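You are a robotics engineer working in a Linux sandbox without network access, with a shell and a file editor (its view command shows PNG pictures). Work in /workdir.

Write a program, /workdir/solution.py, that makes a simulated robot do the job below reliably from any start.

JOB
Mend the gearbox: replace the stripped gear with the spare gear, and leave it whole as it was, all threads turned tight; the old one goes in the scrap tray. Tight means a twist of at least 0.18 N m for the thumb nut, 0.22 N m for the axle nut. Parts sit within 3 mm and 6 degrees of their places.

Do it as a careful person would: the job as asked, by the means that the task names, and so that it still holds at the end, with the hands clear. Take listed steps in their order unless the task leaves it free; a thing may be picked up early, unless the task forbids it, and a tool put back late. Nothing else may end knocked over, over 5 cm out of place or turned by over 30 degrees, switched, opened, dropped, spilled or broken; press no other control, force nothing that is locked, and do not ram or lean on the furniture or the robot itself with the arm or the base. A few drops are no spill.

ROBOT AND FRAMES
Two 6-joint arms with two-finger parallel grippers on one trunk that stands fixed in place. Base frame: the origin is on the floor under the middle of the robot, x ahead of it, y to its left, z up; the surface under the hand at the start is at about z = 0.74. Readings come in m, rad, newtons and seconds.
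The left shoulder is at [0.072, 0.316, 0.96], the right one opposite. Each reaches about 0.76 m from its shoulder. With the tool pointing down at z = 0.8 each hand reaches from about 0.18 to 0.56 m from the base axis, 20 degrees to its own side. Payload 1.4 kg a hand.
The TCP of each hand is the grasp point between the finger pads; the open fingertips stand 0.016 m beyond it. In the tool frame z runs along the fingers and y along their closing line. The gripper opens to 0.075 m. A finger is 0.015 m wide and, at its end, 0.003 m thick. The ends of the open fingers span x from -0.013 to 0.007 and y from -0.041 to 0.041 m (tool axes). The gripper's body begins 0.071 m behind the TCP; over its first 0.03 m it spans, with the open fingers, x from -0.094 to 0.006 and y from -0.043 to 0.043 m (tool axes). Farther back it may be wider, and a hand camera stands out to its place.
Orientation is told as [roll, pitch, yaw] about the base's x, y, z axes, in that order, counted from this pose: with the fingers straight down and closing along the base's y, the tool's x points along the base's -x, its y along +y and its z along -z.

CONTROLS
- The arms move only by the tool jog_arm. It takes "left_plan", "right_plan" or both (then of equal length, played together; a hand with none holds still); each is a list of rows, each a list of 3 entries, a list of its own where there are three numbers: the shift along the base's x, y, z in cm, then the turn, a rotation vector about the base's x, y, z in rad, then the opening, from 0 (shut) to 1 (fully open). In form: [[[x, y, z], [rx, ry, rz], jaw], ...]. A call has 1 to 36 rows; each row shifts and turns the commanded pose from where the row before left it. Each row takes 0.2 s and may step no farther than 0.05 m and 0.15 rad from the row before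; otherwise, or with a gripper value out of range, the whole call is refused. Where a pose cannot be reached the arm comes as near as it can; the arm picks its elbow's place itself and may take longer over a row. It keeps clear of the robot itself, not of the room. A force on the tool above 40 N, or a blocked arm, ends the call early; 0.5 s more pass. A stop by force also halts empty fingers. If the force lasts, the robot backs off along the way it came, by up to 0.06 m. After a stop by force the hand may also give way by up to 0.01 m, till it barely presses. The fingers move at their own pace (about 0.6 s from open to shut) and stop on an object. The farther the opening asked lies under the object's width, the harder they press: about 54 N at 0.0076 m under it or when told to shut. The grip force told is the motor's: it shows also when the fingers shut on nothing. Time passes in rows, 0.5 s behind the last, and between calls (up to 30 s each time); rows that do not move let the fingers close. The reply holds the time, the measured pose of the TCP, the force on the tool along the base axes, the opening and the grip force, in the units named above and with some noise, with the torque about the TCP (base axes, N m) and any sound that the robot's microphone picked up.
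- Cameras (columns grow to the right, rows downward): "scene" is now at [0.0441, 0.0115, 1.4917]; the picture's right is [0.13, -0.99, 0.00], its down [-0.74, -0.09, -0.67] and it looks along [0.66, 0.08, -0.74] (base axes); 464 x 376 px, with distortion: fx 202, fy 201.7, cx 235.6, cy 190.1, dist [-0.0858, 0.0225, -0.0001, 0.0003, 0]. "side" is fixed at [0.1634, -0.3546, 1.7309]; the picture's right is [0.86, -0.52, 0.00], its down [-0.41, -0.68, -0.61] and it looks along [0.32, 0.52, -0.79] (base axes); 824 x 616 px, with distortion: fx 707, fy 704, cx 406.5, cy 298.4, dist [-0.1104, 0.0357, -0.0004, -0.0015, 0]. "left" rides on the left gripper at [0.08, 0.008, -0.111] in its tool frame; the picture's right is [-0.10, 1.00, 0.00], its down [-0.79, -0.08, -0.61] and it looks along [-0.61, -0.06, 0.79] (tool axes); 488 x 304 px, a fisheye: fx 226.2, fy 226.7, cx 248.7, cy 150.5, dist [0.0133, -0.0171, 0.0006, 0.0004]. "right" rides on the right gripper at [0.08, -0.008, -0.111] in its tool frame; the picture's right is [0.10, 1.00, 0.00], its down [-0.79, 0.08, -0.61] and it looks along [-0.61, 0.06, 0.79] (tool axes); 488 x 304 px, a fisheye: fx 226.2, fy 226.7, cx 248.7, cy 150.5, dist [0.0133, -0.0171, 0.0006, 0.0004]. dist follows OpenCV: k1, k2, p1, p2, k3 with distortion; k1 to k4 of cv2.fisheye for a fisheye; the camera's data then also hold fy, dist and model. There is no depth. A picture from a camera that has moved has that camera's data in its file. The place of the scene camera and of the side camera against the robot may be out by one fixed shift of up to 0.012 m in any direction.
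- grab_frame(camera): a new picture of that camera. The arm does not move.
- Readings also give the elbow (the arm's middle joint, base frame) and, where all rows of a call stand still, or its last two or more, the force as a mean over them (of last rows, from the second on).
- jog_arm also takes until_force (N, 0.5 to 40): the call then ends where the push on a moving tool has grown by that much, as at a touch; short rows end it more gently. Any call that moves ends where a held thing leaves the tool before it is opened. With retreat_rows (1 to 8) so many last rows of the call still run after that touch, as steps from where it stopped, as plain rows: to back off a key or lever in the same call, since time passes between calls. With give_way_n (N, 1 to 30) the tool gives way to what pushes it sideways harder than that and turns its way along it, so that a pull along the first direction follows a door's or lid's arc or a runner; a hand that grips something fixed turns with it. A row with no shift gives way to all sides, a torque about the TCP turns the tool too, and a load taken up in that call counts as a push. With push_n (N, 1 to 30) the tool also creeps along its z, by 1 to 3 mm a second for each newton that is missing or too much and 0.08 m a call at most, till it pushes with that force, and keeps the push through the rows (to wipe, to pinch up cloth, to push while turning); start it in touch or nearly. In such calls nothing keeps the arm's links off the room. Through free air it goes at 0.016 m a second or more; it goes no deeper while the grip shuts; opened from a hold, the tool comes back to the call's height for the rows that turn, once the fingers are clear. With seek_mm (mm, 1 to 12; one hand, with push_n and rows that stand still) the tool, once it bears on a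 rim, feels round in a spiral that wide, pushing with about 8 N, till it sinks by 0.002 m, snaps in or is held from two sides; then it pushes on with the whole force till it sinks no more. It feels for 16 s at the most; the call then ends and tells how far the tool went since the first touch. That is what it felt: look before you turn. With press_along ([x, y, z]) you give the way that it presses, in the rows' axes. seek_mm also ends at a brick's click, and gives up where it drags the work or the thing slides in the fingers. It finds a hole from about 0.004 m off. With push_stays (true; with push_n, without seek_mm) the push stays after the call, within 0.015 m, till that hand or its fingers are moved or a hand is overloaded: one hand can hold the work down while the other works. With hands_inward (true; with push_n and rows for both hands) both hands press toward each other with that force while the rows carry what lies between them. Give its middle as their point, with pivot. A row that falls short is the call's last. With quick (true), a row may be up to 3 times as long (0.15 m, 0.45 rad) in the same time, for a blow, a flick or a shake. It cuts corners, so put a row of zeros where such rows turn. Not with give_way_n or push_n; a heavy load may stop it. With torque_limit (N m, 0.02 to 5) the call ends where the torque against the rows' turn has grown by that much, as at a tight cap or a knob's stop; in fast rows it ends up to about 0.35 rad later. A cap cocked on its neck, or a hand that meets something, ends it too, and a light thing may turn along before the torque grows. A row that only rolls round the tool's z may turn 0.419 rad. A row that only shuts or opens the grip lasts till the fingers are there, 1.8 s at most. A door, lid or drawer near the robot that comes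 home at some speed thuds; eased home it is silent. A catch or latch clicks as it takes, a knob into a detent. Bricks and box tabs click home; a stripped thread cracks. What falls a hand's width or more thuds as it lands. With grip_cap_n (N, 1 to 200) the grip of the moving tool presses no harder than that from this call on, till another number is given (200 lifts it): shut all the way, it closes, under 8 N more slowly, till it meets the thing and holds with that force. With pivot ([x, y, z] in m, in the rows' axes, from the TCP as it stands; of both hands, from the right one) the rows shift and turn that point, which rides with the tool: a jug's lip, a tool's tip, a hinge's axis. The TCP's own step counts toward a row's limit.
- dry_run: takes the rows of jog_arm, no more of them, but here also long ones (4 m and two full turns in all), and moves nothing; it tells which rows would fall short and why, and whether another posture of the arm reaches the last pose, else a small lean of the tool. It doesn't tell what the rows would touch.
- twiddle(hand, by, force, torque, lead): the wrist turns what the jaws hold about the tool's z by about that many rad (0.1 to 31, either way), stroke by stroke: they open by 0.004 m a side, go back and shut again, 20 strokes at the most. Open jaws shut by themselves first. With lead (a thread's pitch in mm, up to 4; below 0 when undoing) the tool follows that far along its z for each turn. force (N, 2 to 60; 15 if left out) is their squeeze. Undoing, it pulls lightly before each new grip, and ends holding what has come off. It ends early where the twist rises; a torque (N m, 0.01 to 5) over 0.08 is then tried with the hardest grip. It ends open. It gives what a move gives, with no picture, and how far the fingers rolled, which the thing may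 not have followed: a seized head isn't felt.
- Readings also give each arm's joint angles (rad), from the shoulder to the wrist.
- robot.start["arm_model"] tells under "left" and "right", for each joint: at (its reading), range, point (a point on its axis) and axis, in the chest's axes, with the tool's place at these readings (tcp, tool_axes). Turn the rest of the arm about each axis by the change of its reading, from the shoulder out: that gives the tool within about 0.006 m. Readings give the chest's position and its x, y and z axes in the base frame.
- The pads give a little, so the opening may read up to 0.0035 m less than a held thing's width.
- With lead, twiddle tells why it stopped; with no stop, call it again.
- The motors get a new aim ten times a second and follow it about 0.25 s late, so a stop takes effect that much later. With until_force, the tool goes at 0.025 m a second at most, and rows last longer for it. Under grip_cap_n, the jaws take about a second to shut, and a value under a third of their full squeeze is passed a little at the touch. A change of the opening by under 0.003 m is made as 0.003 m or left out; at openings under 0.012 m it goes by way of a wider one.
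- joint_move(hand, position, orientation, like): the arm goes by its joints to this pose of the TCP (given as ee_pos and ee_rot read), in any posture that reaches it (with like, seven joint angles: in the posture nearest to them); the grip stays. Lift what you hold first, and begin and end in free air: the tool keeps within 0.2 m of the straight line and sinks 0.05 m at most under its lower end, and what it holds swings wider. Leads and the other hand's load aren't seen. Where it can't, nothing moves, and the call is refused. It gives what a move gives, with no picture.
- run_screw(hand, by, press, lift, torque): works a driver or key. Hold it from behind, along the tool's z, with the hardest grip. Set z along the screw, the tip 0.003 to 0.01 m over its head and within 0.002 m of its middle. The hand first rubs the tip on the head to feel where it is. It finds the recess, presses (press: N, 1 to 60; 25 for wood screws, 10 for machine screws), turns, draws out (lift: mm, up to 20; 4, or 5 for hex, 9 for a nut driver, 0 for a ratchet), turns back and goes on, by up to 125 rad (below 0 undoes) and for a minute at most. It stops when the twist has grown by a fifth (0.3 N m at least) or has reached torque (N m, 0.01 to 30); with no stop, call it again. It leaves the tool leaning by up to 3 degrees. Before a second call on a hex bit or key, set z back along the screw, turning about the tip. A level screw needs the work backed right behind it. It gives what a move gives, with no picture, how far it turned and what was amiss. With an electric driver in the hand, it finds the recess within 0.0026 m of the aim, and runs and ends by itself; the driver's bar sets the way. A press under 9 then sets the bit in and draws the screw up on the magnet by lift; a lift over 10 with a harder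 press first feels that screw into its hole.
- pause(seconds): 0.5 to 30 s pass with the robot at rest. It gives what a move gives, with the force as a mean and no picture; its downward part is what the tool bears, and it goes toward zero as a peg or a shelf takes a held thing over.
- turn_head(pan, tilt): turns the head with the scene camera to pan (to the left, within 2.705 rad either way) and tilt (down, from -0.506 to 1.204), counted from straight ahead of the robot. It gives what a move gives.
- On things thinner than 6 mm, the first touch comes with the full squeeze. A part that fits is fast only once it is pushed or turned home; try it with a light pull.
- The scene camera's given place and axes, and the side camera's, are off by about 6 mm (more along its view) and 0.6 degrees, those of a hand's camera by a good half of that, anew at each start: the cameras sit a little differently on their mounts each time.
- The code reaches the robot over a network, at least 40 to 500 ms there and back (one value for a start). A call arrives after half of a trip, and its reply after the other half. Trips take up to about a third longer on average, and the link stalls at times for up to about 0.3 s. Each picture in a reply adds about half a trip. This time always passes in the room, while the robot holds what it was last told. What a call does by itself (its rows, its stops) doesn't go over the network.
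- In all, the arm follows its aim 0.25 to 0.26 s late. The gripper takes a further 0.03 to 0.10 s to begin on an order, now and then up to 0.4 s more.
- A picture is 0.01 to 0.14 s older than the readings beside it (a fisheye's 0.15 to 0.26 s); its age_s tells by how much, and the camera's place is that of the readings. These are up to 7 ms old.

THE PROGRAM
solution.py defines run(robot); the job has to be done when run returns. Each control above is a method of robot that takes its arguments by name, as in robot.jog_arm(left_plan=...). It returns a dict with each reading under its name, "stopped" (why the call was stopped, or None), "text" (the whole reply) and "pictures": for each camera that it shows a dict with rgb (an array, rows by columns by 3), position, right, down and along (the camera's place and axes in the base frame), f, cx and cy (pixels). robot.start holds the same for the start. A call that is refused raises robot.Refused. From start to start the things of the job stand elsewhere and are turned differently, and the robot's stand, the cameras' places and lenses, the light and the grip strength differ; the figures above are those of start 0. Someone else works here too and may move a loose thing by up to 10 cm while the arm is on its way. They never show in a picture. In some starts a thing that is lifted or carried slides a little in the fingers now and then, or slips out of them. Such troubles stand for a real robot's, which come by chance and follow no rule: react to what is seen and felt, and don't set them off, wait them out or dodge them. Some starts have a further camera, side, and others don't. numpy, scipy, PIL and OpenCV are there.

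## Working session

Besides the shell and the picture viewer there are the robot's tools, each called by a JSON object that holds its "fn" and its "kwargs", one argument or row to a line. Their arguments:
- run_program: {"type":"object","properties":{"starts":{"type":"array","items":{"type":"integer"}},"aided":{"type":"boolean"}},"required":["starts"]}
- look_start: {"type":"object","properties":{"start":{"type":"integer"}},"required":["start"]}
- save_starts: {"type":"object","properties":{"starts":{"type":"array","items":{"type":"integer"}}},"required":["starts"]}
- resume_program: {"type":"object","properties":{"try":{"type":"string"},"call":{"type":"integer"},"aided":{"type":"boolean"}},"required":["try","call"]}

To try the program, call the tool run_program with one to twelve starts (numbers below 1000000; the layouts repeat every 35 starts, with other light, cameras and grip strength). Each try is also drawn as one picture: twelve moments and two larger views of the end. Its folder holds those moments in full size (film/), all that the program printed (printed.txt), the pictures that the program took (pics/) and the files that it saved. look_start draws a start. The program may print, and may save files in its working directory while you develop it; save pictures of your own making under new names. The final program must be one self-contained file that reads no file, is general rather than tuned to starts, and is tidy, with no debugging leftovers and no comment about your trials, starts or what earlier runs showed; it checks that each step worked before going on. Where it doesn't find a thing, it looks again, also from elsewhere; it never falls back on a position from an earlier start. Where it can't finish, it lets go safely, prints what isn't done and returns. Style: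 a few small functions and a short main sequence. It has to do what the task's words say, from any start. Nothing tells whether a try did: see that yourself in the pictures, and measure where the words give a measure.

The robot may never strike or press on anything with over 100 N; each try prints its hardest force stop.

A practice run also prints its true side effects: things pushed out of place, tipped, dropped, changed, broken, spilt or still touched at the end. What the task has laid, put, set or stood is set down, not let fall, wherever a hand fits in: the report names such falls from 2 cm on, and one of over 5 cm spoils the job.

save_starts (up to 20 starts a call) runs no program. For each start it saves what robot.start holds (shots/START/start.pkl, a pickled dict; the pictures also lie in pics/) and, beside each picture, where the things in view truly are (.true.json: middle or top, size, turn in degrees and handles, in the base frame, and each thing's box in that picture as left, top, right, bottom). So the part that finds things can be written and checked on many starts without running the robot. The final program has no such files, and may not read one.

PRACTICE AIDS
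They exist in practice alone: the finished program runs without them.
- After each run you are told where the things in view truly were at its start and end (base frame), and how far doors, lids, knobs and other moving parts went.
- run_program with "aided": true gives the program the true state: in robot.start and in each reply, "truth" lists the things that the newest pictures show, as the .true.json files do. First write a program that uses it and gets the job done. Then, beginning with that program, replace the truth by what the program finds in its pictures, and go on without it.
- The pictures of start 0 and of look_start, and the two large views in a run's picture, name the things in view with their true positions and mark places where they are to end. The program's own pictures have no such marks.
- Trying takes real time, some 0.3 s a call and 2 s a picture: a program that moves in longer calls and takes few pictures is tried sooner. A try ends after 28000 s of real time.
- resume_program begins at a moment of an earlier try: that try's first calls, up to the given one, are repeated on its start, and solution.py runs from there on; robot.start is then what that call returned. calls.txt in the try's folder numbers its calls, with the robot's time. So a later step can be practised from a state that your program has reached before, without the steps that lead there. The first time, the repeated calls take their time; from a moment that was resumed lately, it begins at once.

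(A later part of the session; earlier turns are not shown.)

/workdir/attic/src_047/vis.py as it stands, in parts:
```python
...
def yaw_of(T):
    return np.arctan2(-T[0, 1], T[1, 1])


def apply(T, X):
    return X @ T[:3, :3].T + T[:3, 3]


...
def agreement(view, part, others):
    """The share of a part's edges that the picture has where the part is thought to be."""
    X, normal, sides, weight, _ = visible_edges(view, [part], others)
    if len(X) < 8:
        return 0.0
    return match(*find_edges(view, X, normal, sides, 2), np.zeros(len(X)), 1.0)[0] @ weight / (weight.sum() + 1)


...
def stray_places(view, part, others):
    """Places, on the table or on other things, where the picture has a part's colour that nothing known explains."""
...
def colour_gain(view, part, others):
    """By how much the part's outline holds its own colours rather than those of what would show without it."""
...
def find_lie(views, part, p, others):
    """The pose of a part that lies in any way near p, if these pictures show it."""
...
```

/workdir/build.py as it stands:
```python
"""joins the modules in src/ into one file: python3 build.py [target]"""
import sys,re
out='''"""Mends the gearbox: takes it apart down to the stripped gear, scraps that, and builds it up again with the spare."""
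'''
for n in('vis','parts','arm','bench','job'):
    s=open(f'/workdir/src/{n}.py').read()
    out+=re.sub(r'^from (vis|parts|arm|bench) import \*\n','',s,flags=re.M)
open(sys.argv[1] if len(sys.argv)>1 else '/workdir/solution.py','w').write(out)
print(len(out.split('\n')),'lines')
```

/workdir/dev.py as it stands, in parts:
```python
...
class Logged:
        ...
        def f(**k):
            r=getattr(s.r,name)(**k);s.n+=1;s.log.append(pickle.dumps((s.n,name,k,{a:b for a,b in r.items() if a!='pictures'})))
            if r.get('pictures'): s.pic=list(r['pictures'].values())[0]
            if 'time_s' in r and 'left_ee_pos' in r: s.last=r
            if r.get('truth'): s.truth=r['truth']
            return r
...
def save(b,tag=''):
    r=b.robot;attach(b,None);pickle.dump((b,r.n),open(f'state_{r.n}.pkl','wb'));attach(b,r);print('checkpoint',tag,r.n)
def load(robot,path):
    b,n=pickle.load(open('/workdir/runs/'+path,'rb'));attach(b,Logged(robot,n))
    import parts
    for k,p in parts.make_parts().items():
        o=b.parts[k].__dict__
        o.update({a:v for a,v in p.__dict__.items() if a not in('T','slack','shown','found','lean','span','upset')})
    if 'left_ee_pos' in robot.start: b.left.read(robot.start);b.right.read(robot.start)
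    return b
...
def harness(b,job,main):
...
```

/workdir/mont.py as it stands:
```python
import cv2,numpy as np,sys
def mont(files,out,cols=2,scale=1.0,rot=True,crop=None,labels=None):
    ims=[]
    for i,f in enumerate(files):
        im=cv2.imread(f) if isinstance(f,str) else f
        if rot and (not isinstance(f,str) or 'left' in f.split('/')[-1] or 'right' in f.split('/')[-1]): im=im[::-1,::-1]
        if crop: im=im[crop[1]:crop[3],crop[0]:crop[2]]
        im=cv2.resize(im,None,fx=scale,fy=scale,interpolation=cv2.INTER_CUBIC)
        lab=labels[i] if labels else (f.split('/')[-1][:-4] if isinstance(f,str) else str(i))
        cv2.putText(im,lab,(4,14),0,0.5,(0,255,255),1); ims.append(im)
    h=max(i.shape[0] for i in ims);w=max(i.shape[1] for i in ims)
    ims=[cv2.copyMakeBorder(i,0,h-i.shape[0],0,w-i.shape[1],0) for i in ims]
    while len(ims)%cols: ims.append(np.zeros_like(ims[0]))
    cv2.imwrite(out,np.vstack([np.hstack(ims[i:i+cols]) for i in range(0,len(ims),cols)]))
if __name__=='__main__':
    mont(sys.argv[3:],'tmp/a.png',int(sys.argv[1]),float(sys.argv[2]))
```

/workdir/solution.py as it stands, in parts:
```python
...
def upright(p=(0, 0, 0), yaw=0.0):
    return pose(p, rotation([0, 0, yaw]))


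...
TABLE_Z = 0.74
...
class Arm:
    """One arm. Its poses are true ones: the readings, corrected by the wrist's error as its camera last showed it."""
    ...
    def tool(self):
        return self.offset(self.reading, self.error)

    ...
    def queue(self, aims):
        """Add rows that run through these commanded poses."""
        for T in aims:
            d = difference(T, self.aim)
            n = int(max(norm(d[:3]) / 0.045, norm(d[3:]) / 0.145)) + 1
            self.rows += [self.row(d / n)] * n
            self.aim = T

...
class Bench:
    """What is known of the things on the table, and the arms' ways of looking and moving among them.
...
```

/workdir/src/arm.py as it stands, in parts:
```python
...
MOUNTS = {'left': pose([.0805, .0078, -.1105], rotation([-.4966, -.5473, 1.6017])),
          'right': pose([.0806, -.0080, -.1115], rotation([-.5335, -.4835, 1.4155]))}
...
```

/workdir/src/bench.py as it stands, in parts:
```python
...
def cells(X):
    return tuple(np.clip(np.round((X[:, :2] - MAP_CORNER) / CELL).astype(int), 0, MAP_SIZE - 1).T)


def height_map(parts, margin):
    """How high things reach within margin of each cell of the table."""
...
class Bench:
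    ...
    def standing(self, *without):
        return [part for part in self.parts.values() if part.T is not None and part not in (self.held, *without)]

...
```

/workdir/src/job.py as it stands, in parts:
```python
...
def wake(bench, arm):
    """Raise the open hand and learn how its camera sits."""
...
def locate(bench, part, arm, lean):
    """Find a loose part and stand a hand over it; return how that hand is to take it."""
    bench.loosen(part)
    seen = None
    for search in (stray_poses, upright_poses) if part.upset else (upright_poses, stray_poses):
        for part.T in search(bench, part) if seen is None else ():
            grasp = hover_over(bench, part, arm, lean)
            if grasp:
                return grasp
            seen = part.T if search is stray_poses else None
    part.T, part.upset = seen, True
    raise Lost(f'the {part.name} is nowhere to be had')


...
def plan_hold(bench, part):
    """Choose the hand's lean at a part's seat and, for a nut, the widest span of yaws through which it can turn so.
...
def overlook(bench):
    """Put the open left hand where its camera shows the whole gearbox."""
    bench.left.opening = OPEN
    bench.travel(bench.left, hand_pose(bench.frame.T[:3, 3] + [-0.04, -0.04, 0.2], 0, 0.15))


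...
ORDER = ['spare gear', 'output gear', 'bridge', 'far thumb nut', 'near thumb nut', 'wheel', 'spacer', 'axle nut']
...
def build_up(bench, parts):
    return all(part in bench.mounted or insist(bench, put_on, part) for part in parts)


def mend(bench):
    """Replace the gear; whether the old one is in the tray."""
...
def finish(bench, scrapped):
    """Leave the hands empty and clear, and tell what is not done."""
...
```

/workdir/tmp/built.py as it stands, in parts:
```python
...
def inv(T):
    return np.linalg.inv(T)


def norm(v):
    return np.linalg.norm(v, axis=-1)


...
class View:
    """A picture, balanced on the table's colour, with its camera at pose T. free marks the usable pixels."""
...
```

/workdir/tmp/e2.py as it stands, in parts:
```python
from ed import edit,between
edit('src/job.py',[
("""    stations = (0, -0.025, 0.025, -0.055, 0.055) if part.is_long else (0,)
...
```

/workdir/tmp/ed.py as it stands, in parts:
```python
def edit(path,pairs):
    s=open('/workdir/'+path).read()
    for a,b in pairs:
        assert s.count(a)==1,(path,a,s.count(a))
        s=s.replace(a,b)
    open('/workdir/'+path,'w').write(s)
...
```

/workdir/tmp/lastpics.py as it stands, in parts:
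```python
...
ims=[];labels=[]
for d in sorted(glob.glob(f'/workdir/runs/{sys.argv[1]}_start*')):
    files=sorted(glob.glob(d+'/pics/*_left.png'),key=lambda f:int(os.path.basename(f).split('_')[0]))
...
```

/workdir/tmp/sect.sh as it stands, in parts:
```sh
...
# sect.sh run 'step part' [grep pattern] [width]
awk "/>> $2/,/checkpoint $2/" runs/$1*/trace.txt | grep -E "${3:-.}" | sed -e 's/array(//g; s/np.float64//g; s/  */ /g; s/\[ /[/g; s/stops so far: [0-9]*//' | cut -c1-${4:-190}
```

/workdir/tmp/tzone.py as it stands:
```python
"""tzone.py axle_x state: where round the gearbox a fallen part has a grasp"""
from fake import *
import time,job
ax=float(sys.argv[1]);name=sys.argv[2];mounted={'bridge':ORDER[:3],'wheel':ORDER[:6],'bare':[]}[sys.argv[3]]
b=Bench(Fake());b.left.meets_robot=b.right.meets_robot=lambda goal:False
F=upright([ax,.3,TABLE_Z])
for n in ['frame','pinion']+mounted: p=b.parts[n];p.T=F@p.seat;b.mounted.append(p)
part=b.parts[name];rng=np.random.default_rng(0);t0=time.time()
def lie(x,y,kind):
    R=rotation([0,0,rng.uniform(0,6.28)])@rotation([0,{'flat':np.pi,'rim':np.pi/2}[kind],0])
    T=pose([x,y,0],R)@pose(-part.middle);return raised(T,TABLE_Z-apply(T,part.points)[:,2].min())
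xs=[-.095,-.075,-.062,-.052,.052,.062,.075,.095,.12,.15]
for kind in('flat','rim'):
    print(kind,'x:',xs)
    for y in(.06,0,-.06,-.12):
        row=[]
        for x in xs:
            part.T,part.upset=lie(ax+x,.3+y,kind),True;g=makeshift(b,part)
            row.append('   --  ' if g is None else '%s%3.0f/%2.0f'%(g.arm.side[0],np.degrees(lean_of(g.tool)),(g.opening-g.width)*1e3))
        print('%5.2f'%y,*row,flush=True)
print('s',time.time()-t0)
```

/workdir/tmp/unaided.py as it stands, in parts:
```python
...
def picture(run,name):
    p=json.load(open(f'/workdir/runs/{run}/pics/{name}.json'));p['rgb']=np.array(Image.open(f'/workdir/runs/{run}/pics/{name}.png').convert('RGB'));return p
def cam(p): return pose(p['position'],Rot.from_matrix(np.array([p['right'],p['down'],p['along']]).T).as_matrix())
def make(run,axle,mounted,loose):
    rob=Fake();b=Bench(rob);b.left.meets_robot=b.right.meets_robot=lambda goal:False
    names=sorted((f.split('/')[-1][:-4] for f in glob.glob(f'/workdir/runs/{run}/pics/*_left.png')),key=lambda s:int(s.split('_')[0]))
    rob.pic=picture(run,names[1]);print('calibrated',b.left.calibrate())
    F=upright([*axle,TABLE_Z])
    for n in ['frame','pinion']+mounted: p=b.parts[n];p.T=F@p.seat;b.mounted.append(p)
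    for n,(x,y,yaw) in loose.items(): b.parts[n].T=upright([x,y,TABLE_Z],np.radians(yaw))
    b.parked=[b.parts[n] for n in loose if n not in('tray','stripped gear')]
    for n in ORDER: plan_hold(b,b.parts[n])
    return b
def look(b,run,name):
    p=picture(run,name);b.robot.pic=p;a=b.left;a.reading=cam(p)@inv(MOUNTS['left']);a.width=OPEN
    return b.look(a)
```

```bash
cd /workdir/tmp && cat tlie2.py; cat > t197c.py <<'E'
from unaided import *
import vis
run='047_start197'
b=make(run,(.507,.3),['spare gear','output gear','bridge'],{'wheel':(.484,.48,112),'spacer':(.399,.202,0),'near thumb nut':(.417,.138,0),'axle nut':(.376,.26,174+72),'tray':(.615,-.064,-5)})
nut=b.parts['far thumb nut']
look(b,run,'662_left')
for pair,p in ((('708_left','711_left'),(.452,.305,.753)),(('732_left','737_left'),(.484,.48,.76)),(('767_left','772_left'),(.46,.48,.76)),(('779_left','785_left'),(.445,.478,.755))):
    nut.T=None;V=[look(b,run,n) for n in pair]
    print(pair,'wheel',b.parts['wheel'].T[:3,3]*1e3,np.degrees(yaw_of(b.parts['wheel'].T)),b.parts['wheel'].found,[[(q*1e3).round() for q in stray_places(v,nut,b.standing())] for v in V])
    T=find_lie(V,nut,np.array(p),b.standing())
    if T is not None:
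        nut.T=T;print('   found',apply(T,nut.middle)*1e3,[(round(agreement(v,nut,b.standing(nut)),2),round(colour_gain(v,nut,b.standing(nut)),2)) for v in V])
        X=apply(T,nut.points);H=height_map(b.standing(nut),0);print('   share under known things',np.mean(H[cells(X)]>X[:,2]+.003))
E
python3 t197c.py
```

```text
from drops import *
import ov,time,vis
vis.FORCE=1;ims=[];lab=[]
for run,log,r,t,vs,sc in cases():
    if (run[-2:],r['name'][:4]) not in [tuple(a.split(':')) for a in sys.argv[1:]]: continue
    Vs=[ov.view_of(v) for v in vs];P=ov.parts_of(vs[0]);p=P[r['name']];others=[q for q in P.values() if q.T is not None and q is not p]
    F=P['frame'].T;ax=[x for kk in log for x in (log[kk][3].get('truth') or []) if x['name']=='output gear'][0]['centre']
    c=apply(F,np.array(t['centre'])-[*ax[:2],.74]);T=find_lie(Vs[5:],p,c,others);p.T=p.T if T is None else T
    for V in Vs[5:]:
        p.slack=np.repeat([.002,.03],3);align(V,[p],others,V.T[:3,3],np.zeros(6),(3,2));uv=V.project(c);h=int(226*(p.radius*1.3+.008)/norm(c-V.T[:3,3]));s=150/h
        im=(255*np.clip(V.rgb[...,::-1]/235,0,1)**.7).astype(np.uint8);M=np.array([[s,0,150-uv[0]*s],[0,s,150-uv[1]*s]]);im=cv2.warpAffine(im,M,(300,300),flags=cv2.INTER_CUBIC)
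        X,n,sides,weight,_=visible_edges(V,[p],others);w,_=match(*find_edges(V,X,n,sides,2),np.zeros(len(X)),.6)
        for q,ww,we in zip(V.project(X),w,weight): cv2.circle(im,tuple(np.round(M@[*q,1]).astype(int)),2 if we>.45 else 1,(0,255,0) if ww>.5 else (0,0,255) if ww<.2 else (0,160,255),-1)
        ims.append(im);lab.append('%s %.2f'%(run[-2:],p.found))
ov.M.mont(ims,'/workdir/tmp/a.png',6,1,labels=lab)
calibrated 0.8138952279231227
('708_left', '711_left') wheel [483.3 479.8 740. ] 112.32921274530948 0.8418466027366901 [[array([456., 305., 751.]), array([ 882., -117.,  755.]), array([1149., -236.,  755.]), array([875., 141., 753.]), array([905., 164., 751.]), array([958., 169., 754.]), array([1288.,   11.,  752.]), array([1898.,   82.,  757.])], [array([456., 303., 751.])]]
   found [452.2 305.3 753. ] [(np.float64(0.63), np.float32(0.89)), (np.float64(0.61), np.float32(0.91))]
   share under known things 0.0
('732_left', '737_left') wheel [483.3 480.5 740. ] 112.35559124100995 0.7934995184705068 [[], [array([455., 302., 753.]), array([590.,   2., 782.])]]
('767_left', '772_left') wheel [483.  480.2 740. ] 112.52841779380931 0.7508957043449769 [[], [array([453., 483., 749.]), array([464., 454., 750.]), array([455., 302., 753.]), array([573.,   3., 780.])]]
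   found [445.6 478.5 754.4] [(np.float64(0.47), np.float32(0.43)), (np.float64(0.44), np.float32(0.63))]
   share under known things 0.09267563527653214
('779_left', '785_left') wheel [483.4 480.3 740. ] 112.45921934768583 0.7651362776648294 [[], [array([450., 474., 757.]), array([497., 450., 750.]), array([456., 302., 753.]), array([586.,   5., 783.])]]
   found [450.1 474.7 753.8] [(np.float64(0.21), np.float32(0.24)), (np.float64(0.47), np.float32(0.33))]
   share under known things 0.14050822122571002
```

```bash
cd /workdir/tmp && python3 - <<'E'
from ed import *
edit('src/job.py',[('''            seen = part.T if search is stray_poses else None
''','''            seen = part.T if search is stray_poses and seen is None else seen
''')])
E
cat > harness_197.py <<'E'
import sys;sys.path.insert(0,'/workdir')
from dev import *
import job,pickle
from job import upright,TABLE_Z,ORDER
def run(robot):
    r=Logged(robot,603);r.start=dict(pickle.load(open('/workdir/shots/0/start.pkl','rb')),**{k:v for k,v in robot.start.items() if k.startswith(('left_','right_','stopped','text'))})
    b=job.Bench(r)
    F=upright([.507,.3,TABLE_Z])
    for n in ['frame','pinion']+ORDER[:3]: p=b.parts[n];p.T=F@p.seat;b.mounted.append(p)
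    b.parts['spare gear'].T=b.parts['spare gear'].T@upright(yaw=np.radians(36))
    loose={'wheel':(.4835,.480,112),'spacer':(.399,.202,0),'near thumb nut':(.417,.138,0),'axle nut':(.376,.26,174+72),'tray':(.615,-.064,-5)}
    for n,(x,y,yaw) in loose.items(): b.parts[n].T=upright([x,y,TABLE_Z],np.radians(yaw))
    b.parked=[b.parts[n] for n in loose if n!='tray']
    def main():
        job.wake(b,b.left);job.overlook(b);b.look(b.left)
        for n in ORDER: job.plan_hold(b,b.parts[n])
        b.parts['far thumb nut'].upset=True
        save(b,'start')
        job.build_up(b,[b.parts[n] for n in ORDER[:4]])
    harness(b,job,main)
E
cp harness_197.py ../solution.py
```

```text
(no output)
```

{"fn": "resume_program", "kwargs": {
  "try": "047_start197",
  "call": 603,
  "aided": true
}}

```text
start 197: the program ran to its end; ended at 2191 s after 269 calls; force stops 0; side effects: none; picture: runs/048_start197/film.png
truly, at the start (base frame, m): spare gear middle [0.628, 0.185, 0.754], turned 32.0 degrees; output gear middle [0.507, 0.3, 0.827], turned -90.0 degrees; drive wheel middle [0.507, 0.3, 0.854], turned -90.0 degrees; bearing bridge middle [0.507, 0.267, 0.809], turned -90.0 degrees; spacer middle [0.507, 0.3, 0.877], turned -90.0 degrees; thumb nut middle [0.507, 0.187, 0.821], turned -90.0 degrees; axle nut middle [0.507, 0.3, 0.891], turned -90.0 degrees; stripped gear middle [0.507, 0.257, 0.786], turned -90.0 degrees; scrap tray top [0.615, -0.064, 0.744], turned -5.0 degrees; scrap tray middle [0.615, -0.064, 0.754], turned -5.0 degrees
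truly, at the end (base frame, m): spare gear middle [0.507, 0.257, 0.786], turned -54.0 degrees; output gear middle [0.507, 0.3, 0.827], turned -90.0 degrees; drive wheel middle [0.484, 0.48, 0.758], turned 22.0 degrees; bearing bridge middle [0.507, 0.267, 0.809], turned -90.0 degrees; spacer middle [0.399, 0.202, 0.744], turned 106.0 degrees; thumb nut middle [0.507, 0.348, 0.821], turned 54.0 degrees; thumb nut middle [0.417, 0.138, 0.747], turned -179.0 degrees; axle nut middle [0.376, 0.26, 0.749], turned 174.0 degrees; stripped gear middle [0.618, -0.061, 0.758], turned -41.0 degrees; scrap tray top [0.615, -0.064, 0.744], turned -5.0 degrees; scrap tray middle [0.615, -0.064, 0.754], turned -5.0 degrees
```

```bash
cd /workdir && python3 build.py; grep -E "^(<<|>>|Trouble|checkpoint)| grip | hold " runs/048_start197/trace.txt | sed -e 's/array(//g; s/np.float64//g; s/  */ /g; s/\[ /[/g' | cut -c1-170 | head -70
```

```text
1911 lines
checkpoint start 610
>> put_on far thumb nut
<< height_on_pin None 
>> fetch far thumb nut
>> stray_poses far thumb nut
>> inspect far thumb nut
<< inspect True cpu 2.8 [446. 309.4 753. ] up [83. -55. 3.] yaw -34 [([452., 305., 754.]), -122.0, 90), ([417., 138., 747.]), -179.0, 0)]
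<< makeshift left [446.3 304.4 758.8] yaw -4 lean 38 w 25 False 
<< sight True 
<< hover_over left [448.1 305.2 758.8] yaw -4 lean 38 w 25 False cpu 1.1
662 t1690 grip 0 w 27.4 tcp [-60.7 4.3 17.8] yaw -4 
 hold far thumb nut 51/0.55 [1.3 4.8 4.5] [-701.9 -476.1] at [448.7 308.6 778.4] -32 [([452., 304., 779.]), -125.0, 91), ([417., 138., 747.]), -179.0, 0)]
>> park
<< free_spot [376.3 313.4 752.3] up [48. 86. 15.] yaw 62 
 hold far thumb nut 55/0.59 [1.3 4.6 4.5] [-686.7 -485.7] at [381.8 315.1 792. ] 61 [([385., 321., 793.]), -30.0, 80), ([417., 138., 747.]), -179.0, 0)]
<< is_bare True 
672 t1713 grip 45 w 45.4 at [378.3 313.6 752.8] 
<< set_down True 
>> stray_poses far thumb nut
>> inspect far thumb nut
<< inspect True cpu 3.7 [370.8 318.3 753. ] up [54. 84. -0.] yaw 58 [([374., 326., 754.]), -32.0, 90), ([417., 138., 747.]), -179.0, 0)]
<< makeshift left [377.9 329.6 760.2] yaw 58 lean -25 w 25 False 
<< sight True 
<< hover_over left [377.1 330.6 760.2] yaw 58 lean -25 w 25 False 
690 t1758 grip 0 w 25.5 tcp [-128.3 30.8 19.9] yaw 57 
 hold far thumb nut 42/0.66 [9.8 -0.4 12.3] [-891.3 0.5] at [371.1 318.6 775. ] 57 [([375., 326., 775.]), -32.0, 90), ([417., 138., 747.]), -179.0, 0)]
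>> park
<< free_spot [358.8 317.9 741.9] up [13. 24. 96.] yaw 58 
 hold far thumb nut 42/0.72 [10. -0.3 12.3] [-895.3 -23.8] at [361.5 308.9 781.3] 57 [([363., 312., 787.]), -52.0, 20), ([417., 138., 747.]), -179.0, 0)]
<< is_bare True 
703 t1780 grip 44 w 43.7 at [361.3 321.9 743.3] 
<< set_down True 
>> stray_poses far thumb nut
>> inspect far thumb nut
<< inspect True cpu 4.3 [363.5 319.2 740. ] up [0. 0. 100.] yaw 1 [([363., 319., 747.]), -52.0, 0), ([417., 138., 747.]), -179.0, 0)]
<< sight True 
<< hover_over left [362.9 321. 760.1] yaw 1 lean 10 w 25 True 
722 t1824 grip 0 w 25.5 tcp [-143.9 20.3 20. ] yaw 1 
>> pecks
 hold far thumb nut 36/0.65 [1.7 -0.1 17.5] [-169.8 -4.8] off [0.4 0.4 28.9 -28.2 -35.1 2017.2] 116 [([508., 348., 850.]), 61.0, 2), ([417., 138., 747.]), -179.0, 0)]
 hold far thumb nut 36/0.68 [1.8 -0.2 17.5] [-178.6 -0.2] off [0.1 0.3 13.5 -12.9 -7.9 2014.6] 115 [([507., 348., 835.]), 60.0, 0), ([417., 138., 747.]), -179.0, 0)]
864 t2180 grip 0 w 25.5 tcp [-0.6 45.9 95.7] yaw 115 
<< tighten True 
870 t2188 grip 44 w 43.7 tcp [-0.4 47.6 95.1] yaw 106 
<< height_on_pin 0.00020103533122795003 
checkpoint put_on far thumb nut 872
```

```bash
cd /workdir && cat > tmp/farnut.py <<'E'
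"""farnut.py run axle_x,axle_y ...: for each try, the last pictures that look at the far stud's place before the wheel is on"""
from unaided import *
import re,os
from mont import mont
ims,labels=[],[]
dirs=sorted(glob.glob(f'/workdir/runs/{sys.argv[1]}_start*'))
for d,a in zip(dirs,sys.argv[2:]):
    run=d.split('/')[-1];ax,ay=map(float,a.split(','))
    names=sorted((f.split('/')[-1][:-4] for f in glob.glob(d+'/pics/*_left.png')),key=lambda s:int(s.split('_')[0]))
    c=np.array([ax,ay+.048,.822]);best=None
    for n in names[int(.6*len(names)):]:
        p=json.load(open(f'{d}/pics/{n}.json'));T=cam(p)@inv(MOUNTS['left'])
        # the hand over the near stud: last such picture
        if norm(T[:2,3]-[ax,ay-.113])<.03 and T[2,3]<.9: best=n
    k=names.index(best)
    for n in names[k:k+2]:
        V=View(picture(run,n));im=(255*np.clip(V.rgb[...,::-1]/235,0,1)**.7).astype(np.uint8)
        ims.append(np.ascontiguousarray(im[::-1,::-1]));labels.append(run[-3:]+' '+n)
mont(ims,'/workdir/tmp/a.png',4,0.8,labels=labels)
E
cd tmp && python3 farnut.py 047 .457,.25 .507,.35 .457,.3 .507,.3 .457,.35 .507,.3 .507,.25 .507,.25 .457,.35 .507,.25 .507,.25 .507,.25 2>&1 | tail -5
```

```text
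Traceback (most recent call last):
  File "/workdir/tmp/farnut.py", line 15, in <module>
    k=names.index(best)
ValueError: None is not in list
```

```bash
cd /workdir/tmp && sed -i 's/^    k=names.index(best)/    if best is None: continue\n    k=names.index(best)/; s/names\[k:k+2\]/names[k:k+1]/' farnut.py && python3 farnut.py 047 .457,.25 .507,.35 .457,.3 .507,.3 .457,.35 .507,.3 .507,.25 .507,.25 .457,.35 .507,.25 .507,.25 .507,.25 2>&1 | tail -5
```

```text
(no output)
```

View /workdir/tmp/a.png

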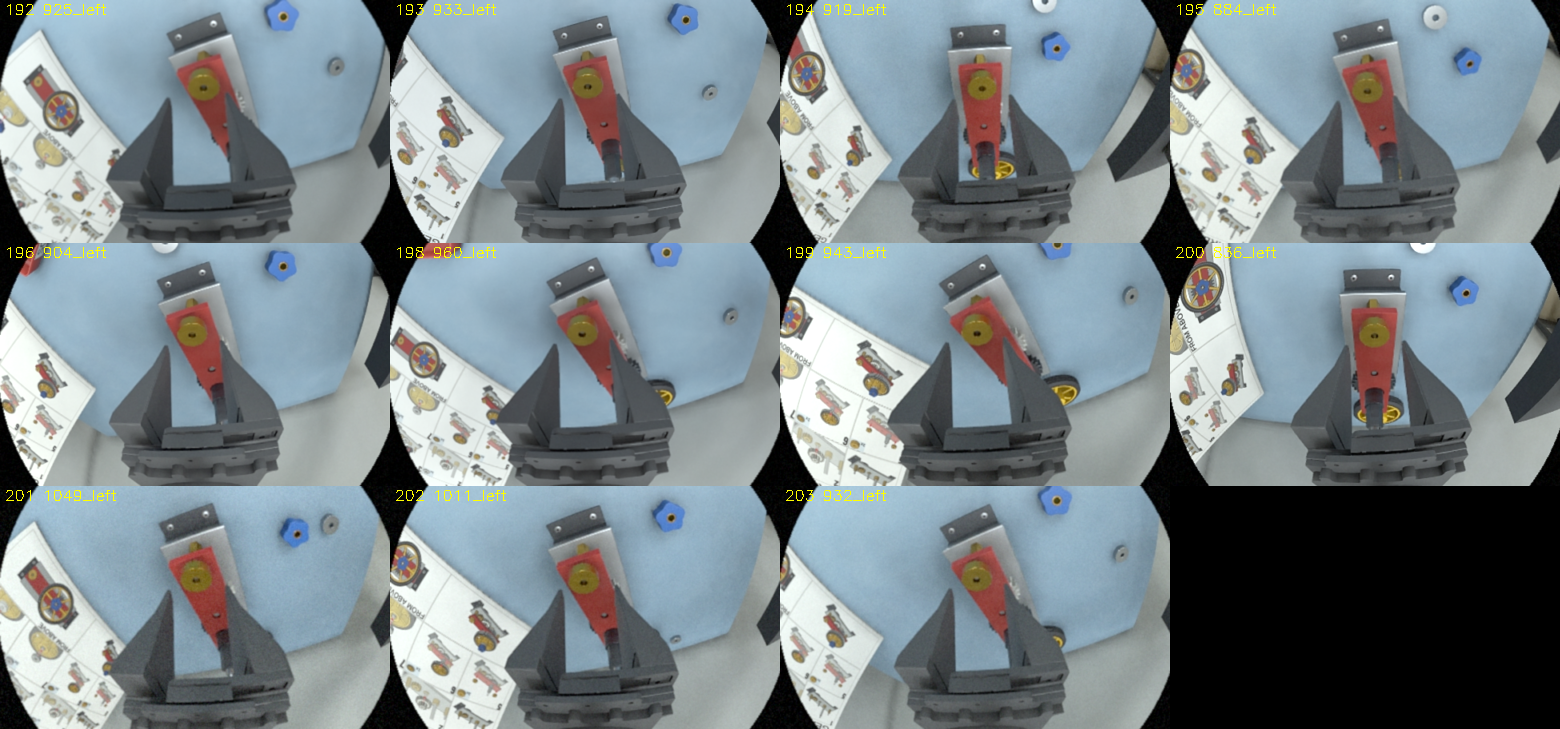

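```bash
cd /workdir/tmp && sed -i 's/norm(T\[:2,3\]-\[ax,ay-.113\])<.03 and T\[2,3\]<.9/norm(T[:2,3]-[ax,ay+.048])<.025 and T[2,3]<.885/; s/names\[int(.6\*len(names)):\]/names[int(.5*len(names)):]/' farnut.py && python3 farnut.py 047 .457,.25 .507,.35 .457,.3 .507,.3 .457,.35 .507,.3 .507,.25 .507,.25 .457,.35 .507,.25 .507,.25 .507,.25 2>&1 | tail -5
```

```text
(no output)
```

View /workdir/tmp/a.png

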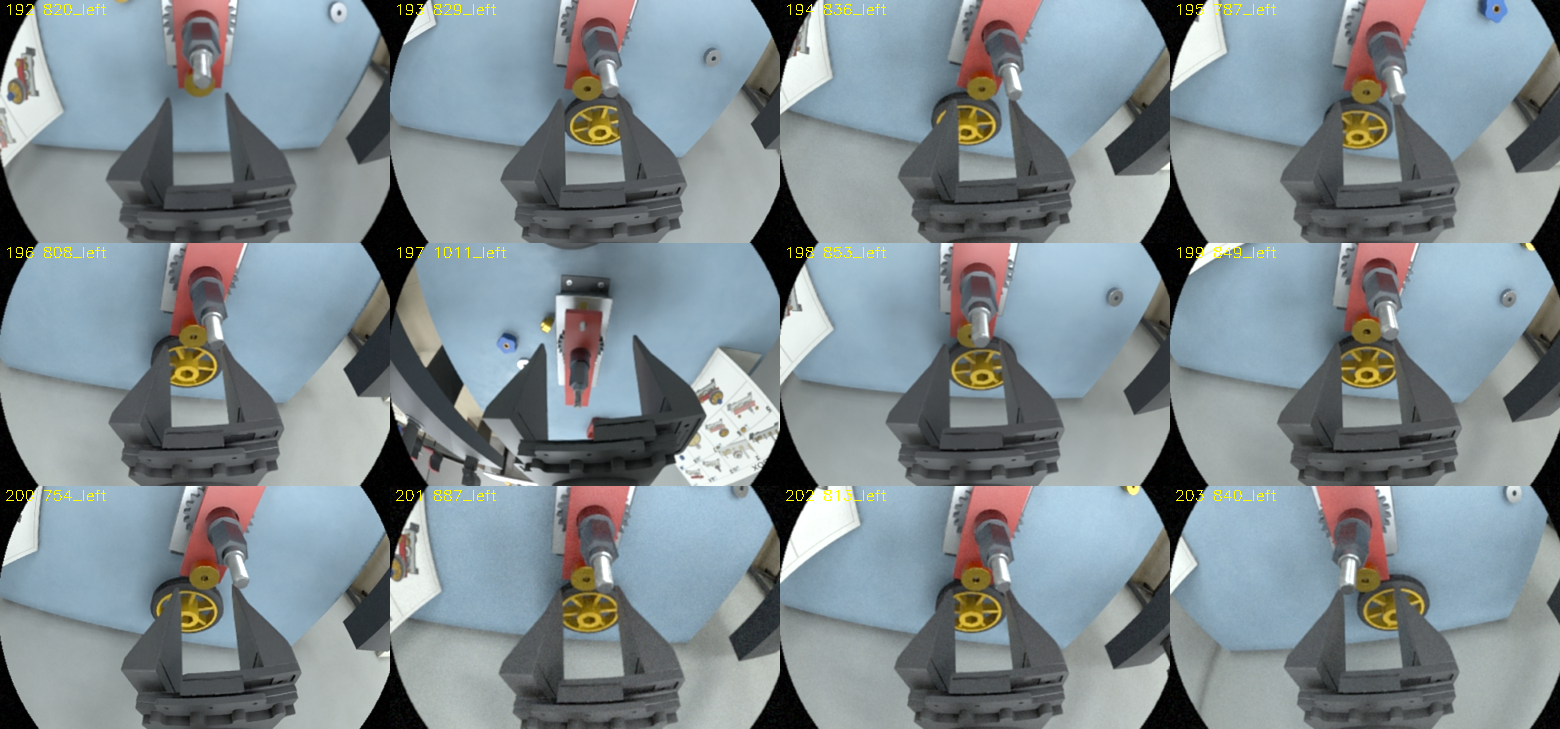

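```bash
cd /workdir && cat tmp/slips.py | head -30; for f in runs/0{34,40,41,46}_start*/trace.txt; do grep -B3 "left the fingers" $f | grep -E " move |Trouble|stroke" | tail -n 40 | awk -v r=$(echo $f | cut -d/ -f2) '/Trouble/{print r, $3,$4,$5, "|", last} {last=$0}' | sed -e 's/  */ /g; s/\[ /[/g; s/stops so far: [0-9]*//' | cut -c1-150; done
```

```text
import glob,re,sys
for f in sorted(glob.glob('/workdir/runs/0[234]*_start*/trace.txt')):
    L=open(f).read().split('\n')
    for i,l in enumerate(L):
        if l.startswith('Trouble') and 'left the fingers' in l:
            step=[x for x in L[:i] if x.startswith(('>> put_on','>> put_aside','>> scrap'))][-1:]
            mv=[x for x in L[:i] if ' move ' in x][-2:]
            nxt=[x for x in L[i:] if x.startswith('<< inspect True') or x.startswith('<< height_on_pin 0')][:1]
            print(f.split('/')[-2],step and step[0][3:],'|',' -> '.join(re.sub(r' miss.*','',re.sub(r'^\d+ ','',x)).replace('  move l ','') for x in mv),'|',nxt and re.sub(r'.*array','',nxt[0])[:50])
034_start120 wheel left the | 829 t2202 move l tcp [-11.5 148.6 144.3] yaw 1 miss [-11.5 149.6 -69.2] F [-1. 0.4 -0.5] w 0.0 
034_start127 bridge left the | 569 t1410 move l tcp [1.8 -34.6 149.1] yaw -91 miss [1.1 1.9 5.4] F [0.2 0.8 0.1] w 0.0 
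034_start131 stripped gear left | 455 t1071 move l tcp [-83.3 -167.1 78.3] yaw -60 miss [3.5 -0.7 1.4] F [0.5 0.9 0.5] w 0.0 
040_start145 wheel left the | 961 t2447 move l tcp [-14.1 170.7 92.5] yaw 1 miss [3.4 1.1 7.7] F [1. 0.2 0.1] w 0.0 
040_start149 wheel left the | 981 t2440 move l tcp [-12.9 98.5 192.8] yaw -38 miss [-12.9 100. -22.7] F [0.1 0.7 0.5] w 0.0 
041_start156 near thumb nut | 223 t686 move l tcp [-88.7 -21.9 34.4] yaw 83 miss [-0. -4.8 18.9] F [-0.3 1.6 0.7] w 0.0 
041_start157 far thumb nut | 358 t990 move l tcp [0.6 48.9 115.5] yaw 111 miss [0.7 1.6 -3.1] F [-1.7 0.8 0.1] w 0.0 
041_start158 axle nut left | 108 t277 move l tcp [-124.5 -127.3 65.6] yaw -11 miss [3. 3.1 2.9] F [0.7 -1.1 1.2] w 0.0 
041_start158 far thumb nut | 405 t989 move l tcp [-82. 52. 95.6] yaw 91 miss [126.9 -15.1 31.1] F [0.4 0.4 1. ] w 0.0 
041_start160 bridge left the | 401 t1042 move l tcp [4.2 -33.1 152.7] yaw -90 miss [3.8 -1.7 -22.1] F [-0.5 -0.8 0. ] w 0.0 
041_start166 far thumb nut | 390 t1002 move l tcp [-2.6 47.3 121. ] yaw 110 miss [-0.8 -0.3 -2.5] F [-1.2 0.1 -0.2] w 0.0 heard: thud
046_start184 wheel left the | 141 t373 move l tcp [0.4 1.7 193.6] yaw -90 miss [-0.4 2. -4. ] F [-0.1 0.6 0.5] w 0.0 
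046_start184 spare gear left | 583 t1379 move l tcp [-141.5 -111. 55.7] yaw -56 miss [-1.3 -0.3 -2.6] F [-0.1 0.6 0.2] w 0.0 
046_start184 spacer left the | 1271 t2828 move l tcp [-134.3 65.4 96.9] yaw 19 miss [-134.1 66.2 -92.5] F [0.1 -0.6 0.8] w 0.0 
046_start186 wheel left the | 1052 t2710 move l tcp [-19.2 145. 144.4] yaw -2 miss [-19.2 146. -69.6] F [0.6 0. -0.2] w 0.0 
046_start187 axle nut left | 101 t274 move l tcp [-104.5 -104.2 67.1] yaw -35 miss [14.7 11.5 2.4] F [0.9 0.6 -0.6] w 0.0 
046_start188 wheel left the | 840 t2127 move l tcp [-24. 169.7 68.8] yaw 15 miss [0.3 -0.9 2.2] F [0.3 -0.4 -0.3] w 0.0 
046_start189 spacer left the | 117 t359 move l tcp [-75.5 -176.1 70.2] yaw -27 miss [0.5 3.5 7.7] F [-1.2 0. 0.8] w 0.0 
046_start190 spacer left the | 120 t302 move l tcp [-120.3 -74.1 107.2] yaw 4 miss [56. 33.1 45.8] F [-0.2 -0.2 0.6] w 0.0 
046_start190 spacer left the | 147 t343 move l tcp [-148.4 -51.5 63.9] yaw -41 miss [0.5 -0.3 1.2] F [-1. -0.8 0.2] w 0.0 
046_start190 spacer left the | 171 t384 move l tcp [-144.2 -57.7 41.1] yaw -31 miss [0.8 -0.4 -0.4] F [0.2 -0.6 -0.4] w 0.0 
```

```bash
cd /workdir && cat > tmp/harness_stress.py <<'E'
"""practice only: lets carried parts fall at random moments, to exercise the recovery"""
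import sys;sys.path.insert(0,'/workdir')
from dev import *
import job,arm as A
RATE=0.006
def run(robot):
    b=job.Bench(Logged(robot));rng=np.random.default_rng();play0=A.Arm.play;last=[None]
    def play(arm,aims=(),**options):
        callers=set();f=sys._getframe()
        while f: callers.add(f.f_code.co_name);f=f.f_back
        if arm is b.holder and callers&{'carry','lift_off','fetch'} and 'move' in callers and 'free_hands' not in callers:
            arm.queue(aims);aims=();rate=RATE*(.5 if b.held.weight>1 else 1)*(.3 if b.held is last[0] else 1)
            k=rng.geometric(rate)
            if k<len(arm.rows)-1:
                wide=float(min(arm.width+.008,.075)/.075);last[0]=b.held
                arm.rows=arm.rows[:k]+[r[:2]+[wide] for r in arm.rows[k:k+2]]+[[[0,0,0],[0,0,0],wide]]*2+[[[0,0,0],[0,0,0],0.]]*5
                play0(arm);arm.stopped='let fall'
                print('Trouble (mine): DROP',b.held.name,'at',((arm.tool@b.in_hand)[:3,3]-b.frame.T[:3,3])*1e3,'w %.0f'%(arm.width*1e3))
                return False
        return play0(arm,aims,**options)
    A.Arm.play=play
    harness(b,job,lambda:job.finish(b,job.mend(b)))
E
cp -r src attic/src_049; cp tmp/harness_stress.py solution.py
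```

```text
(no output)
```

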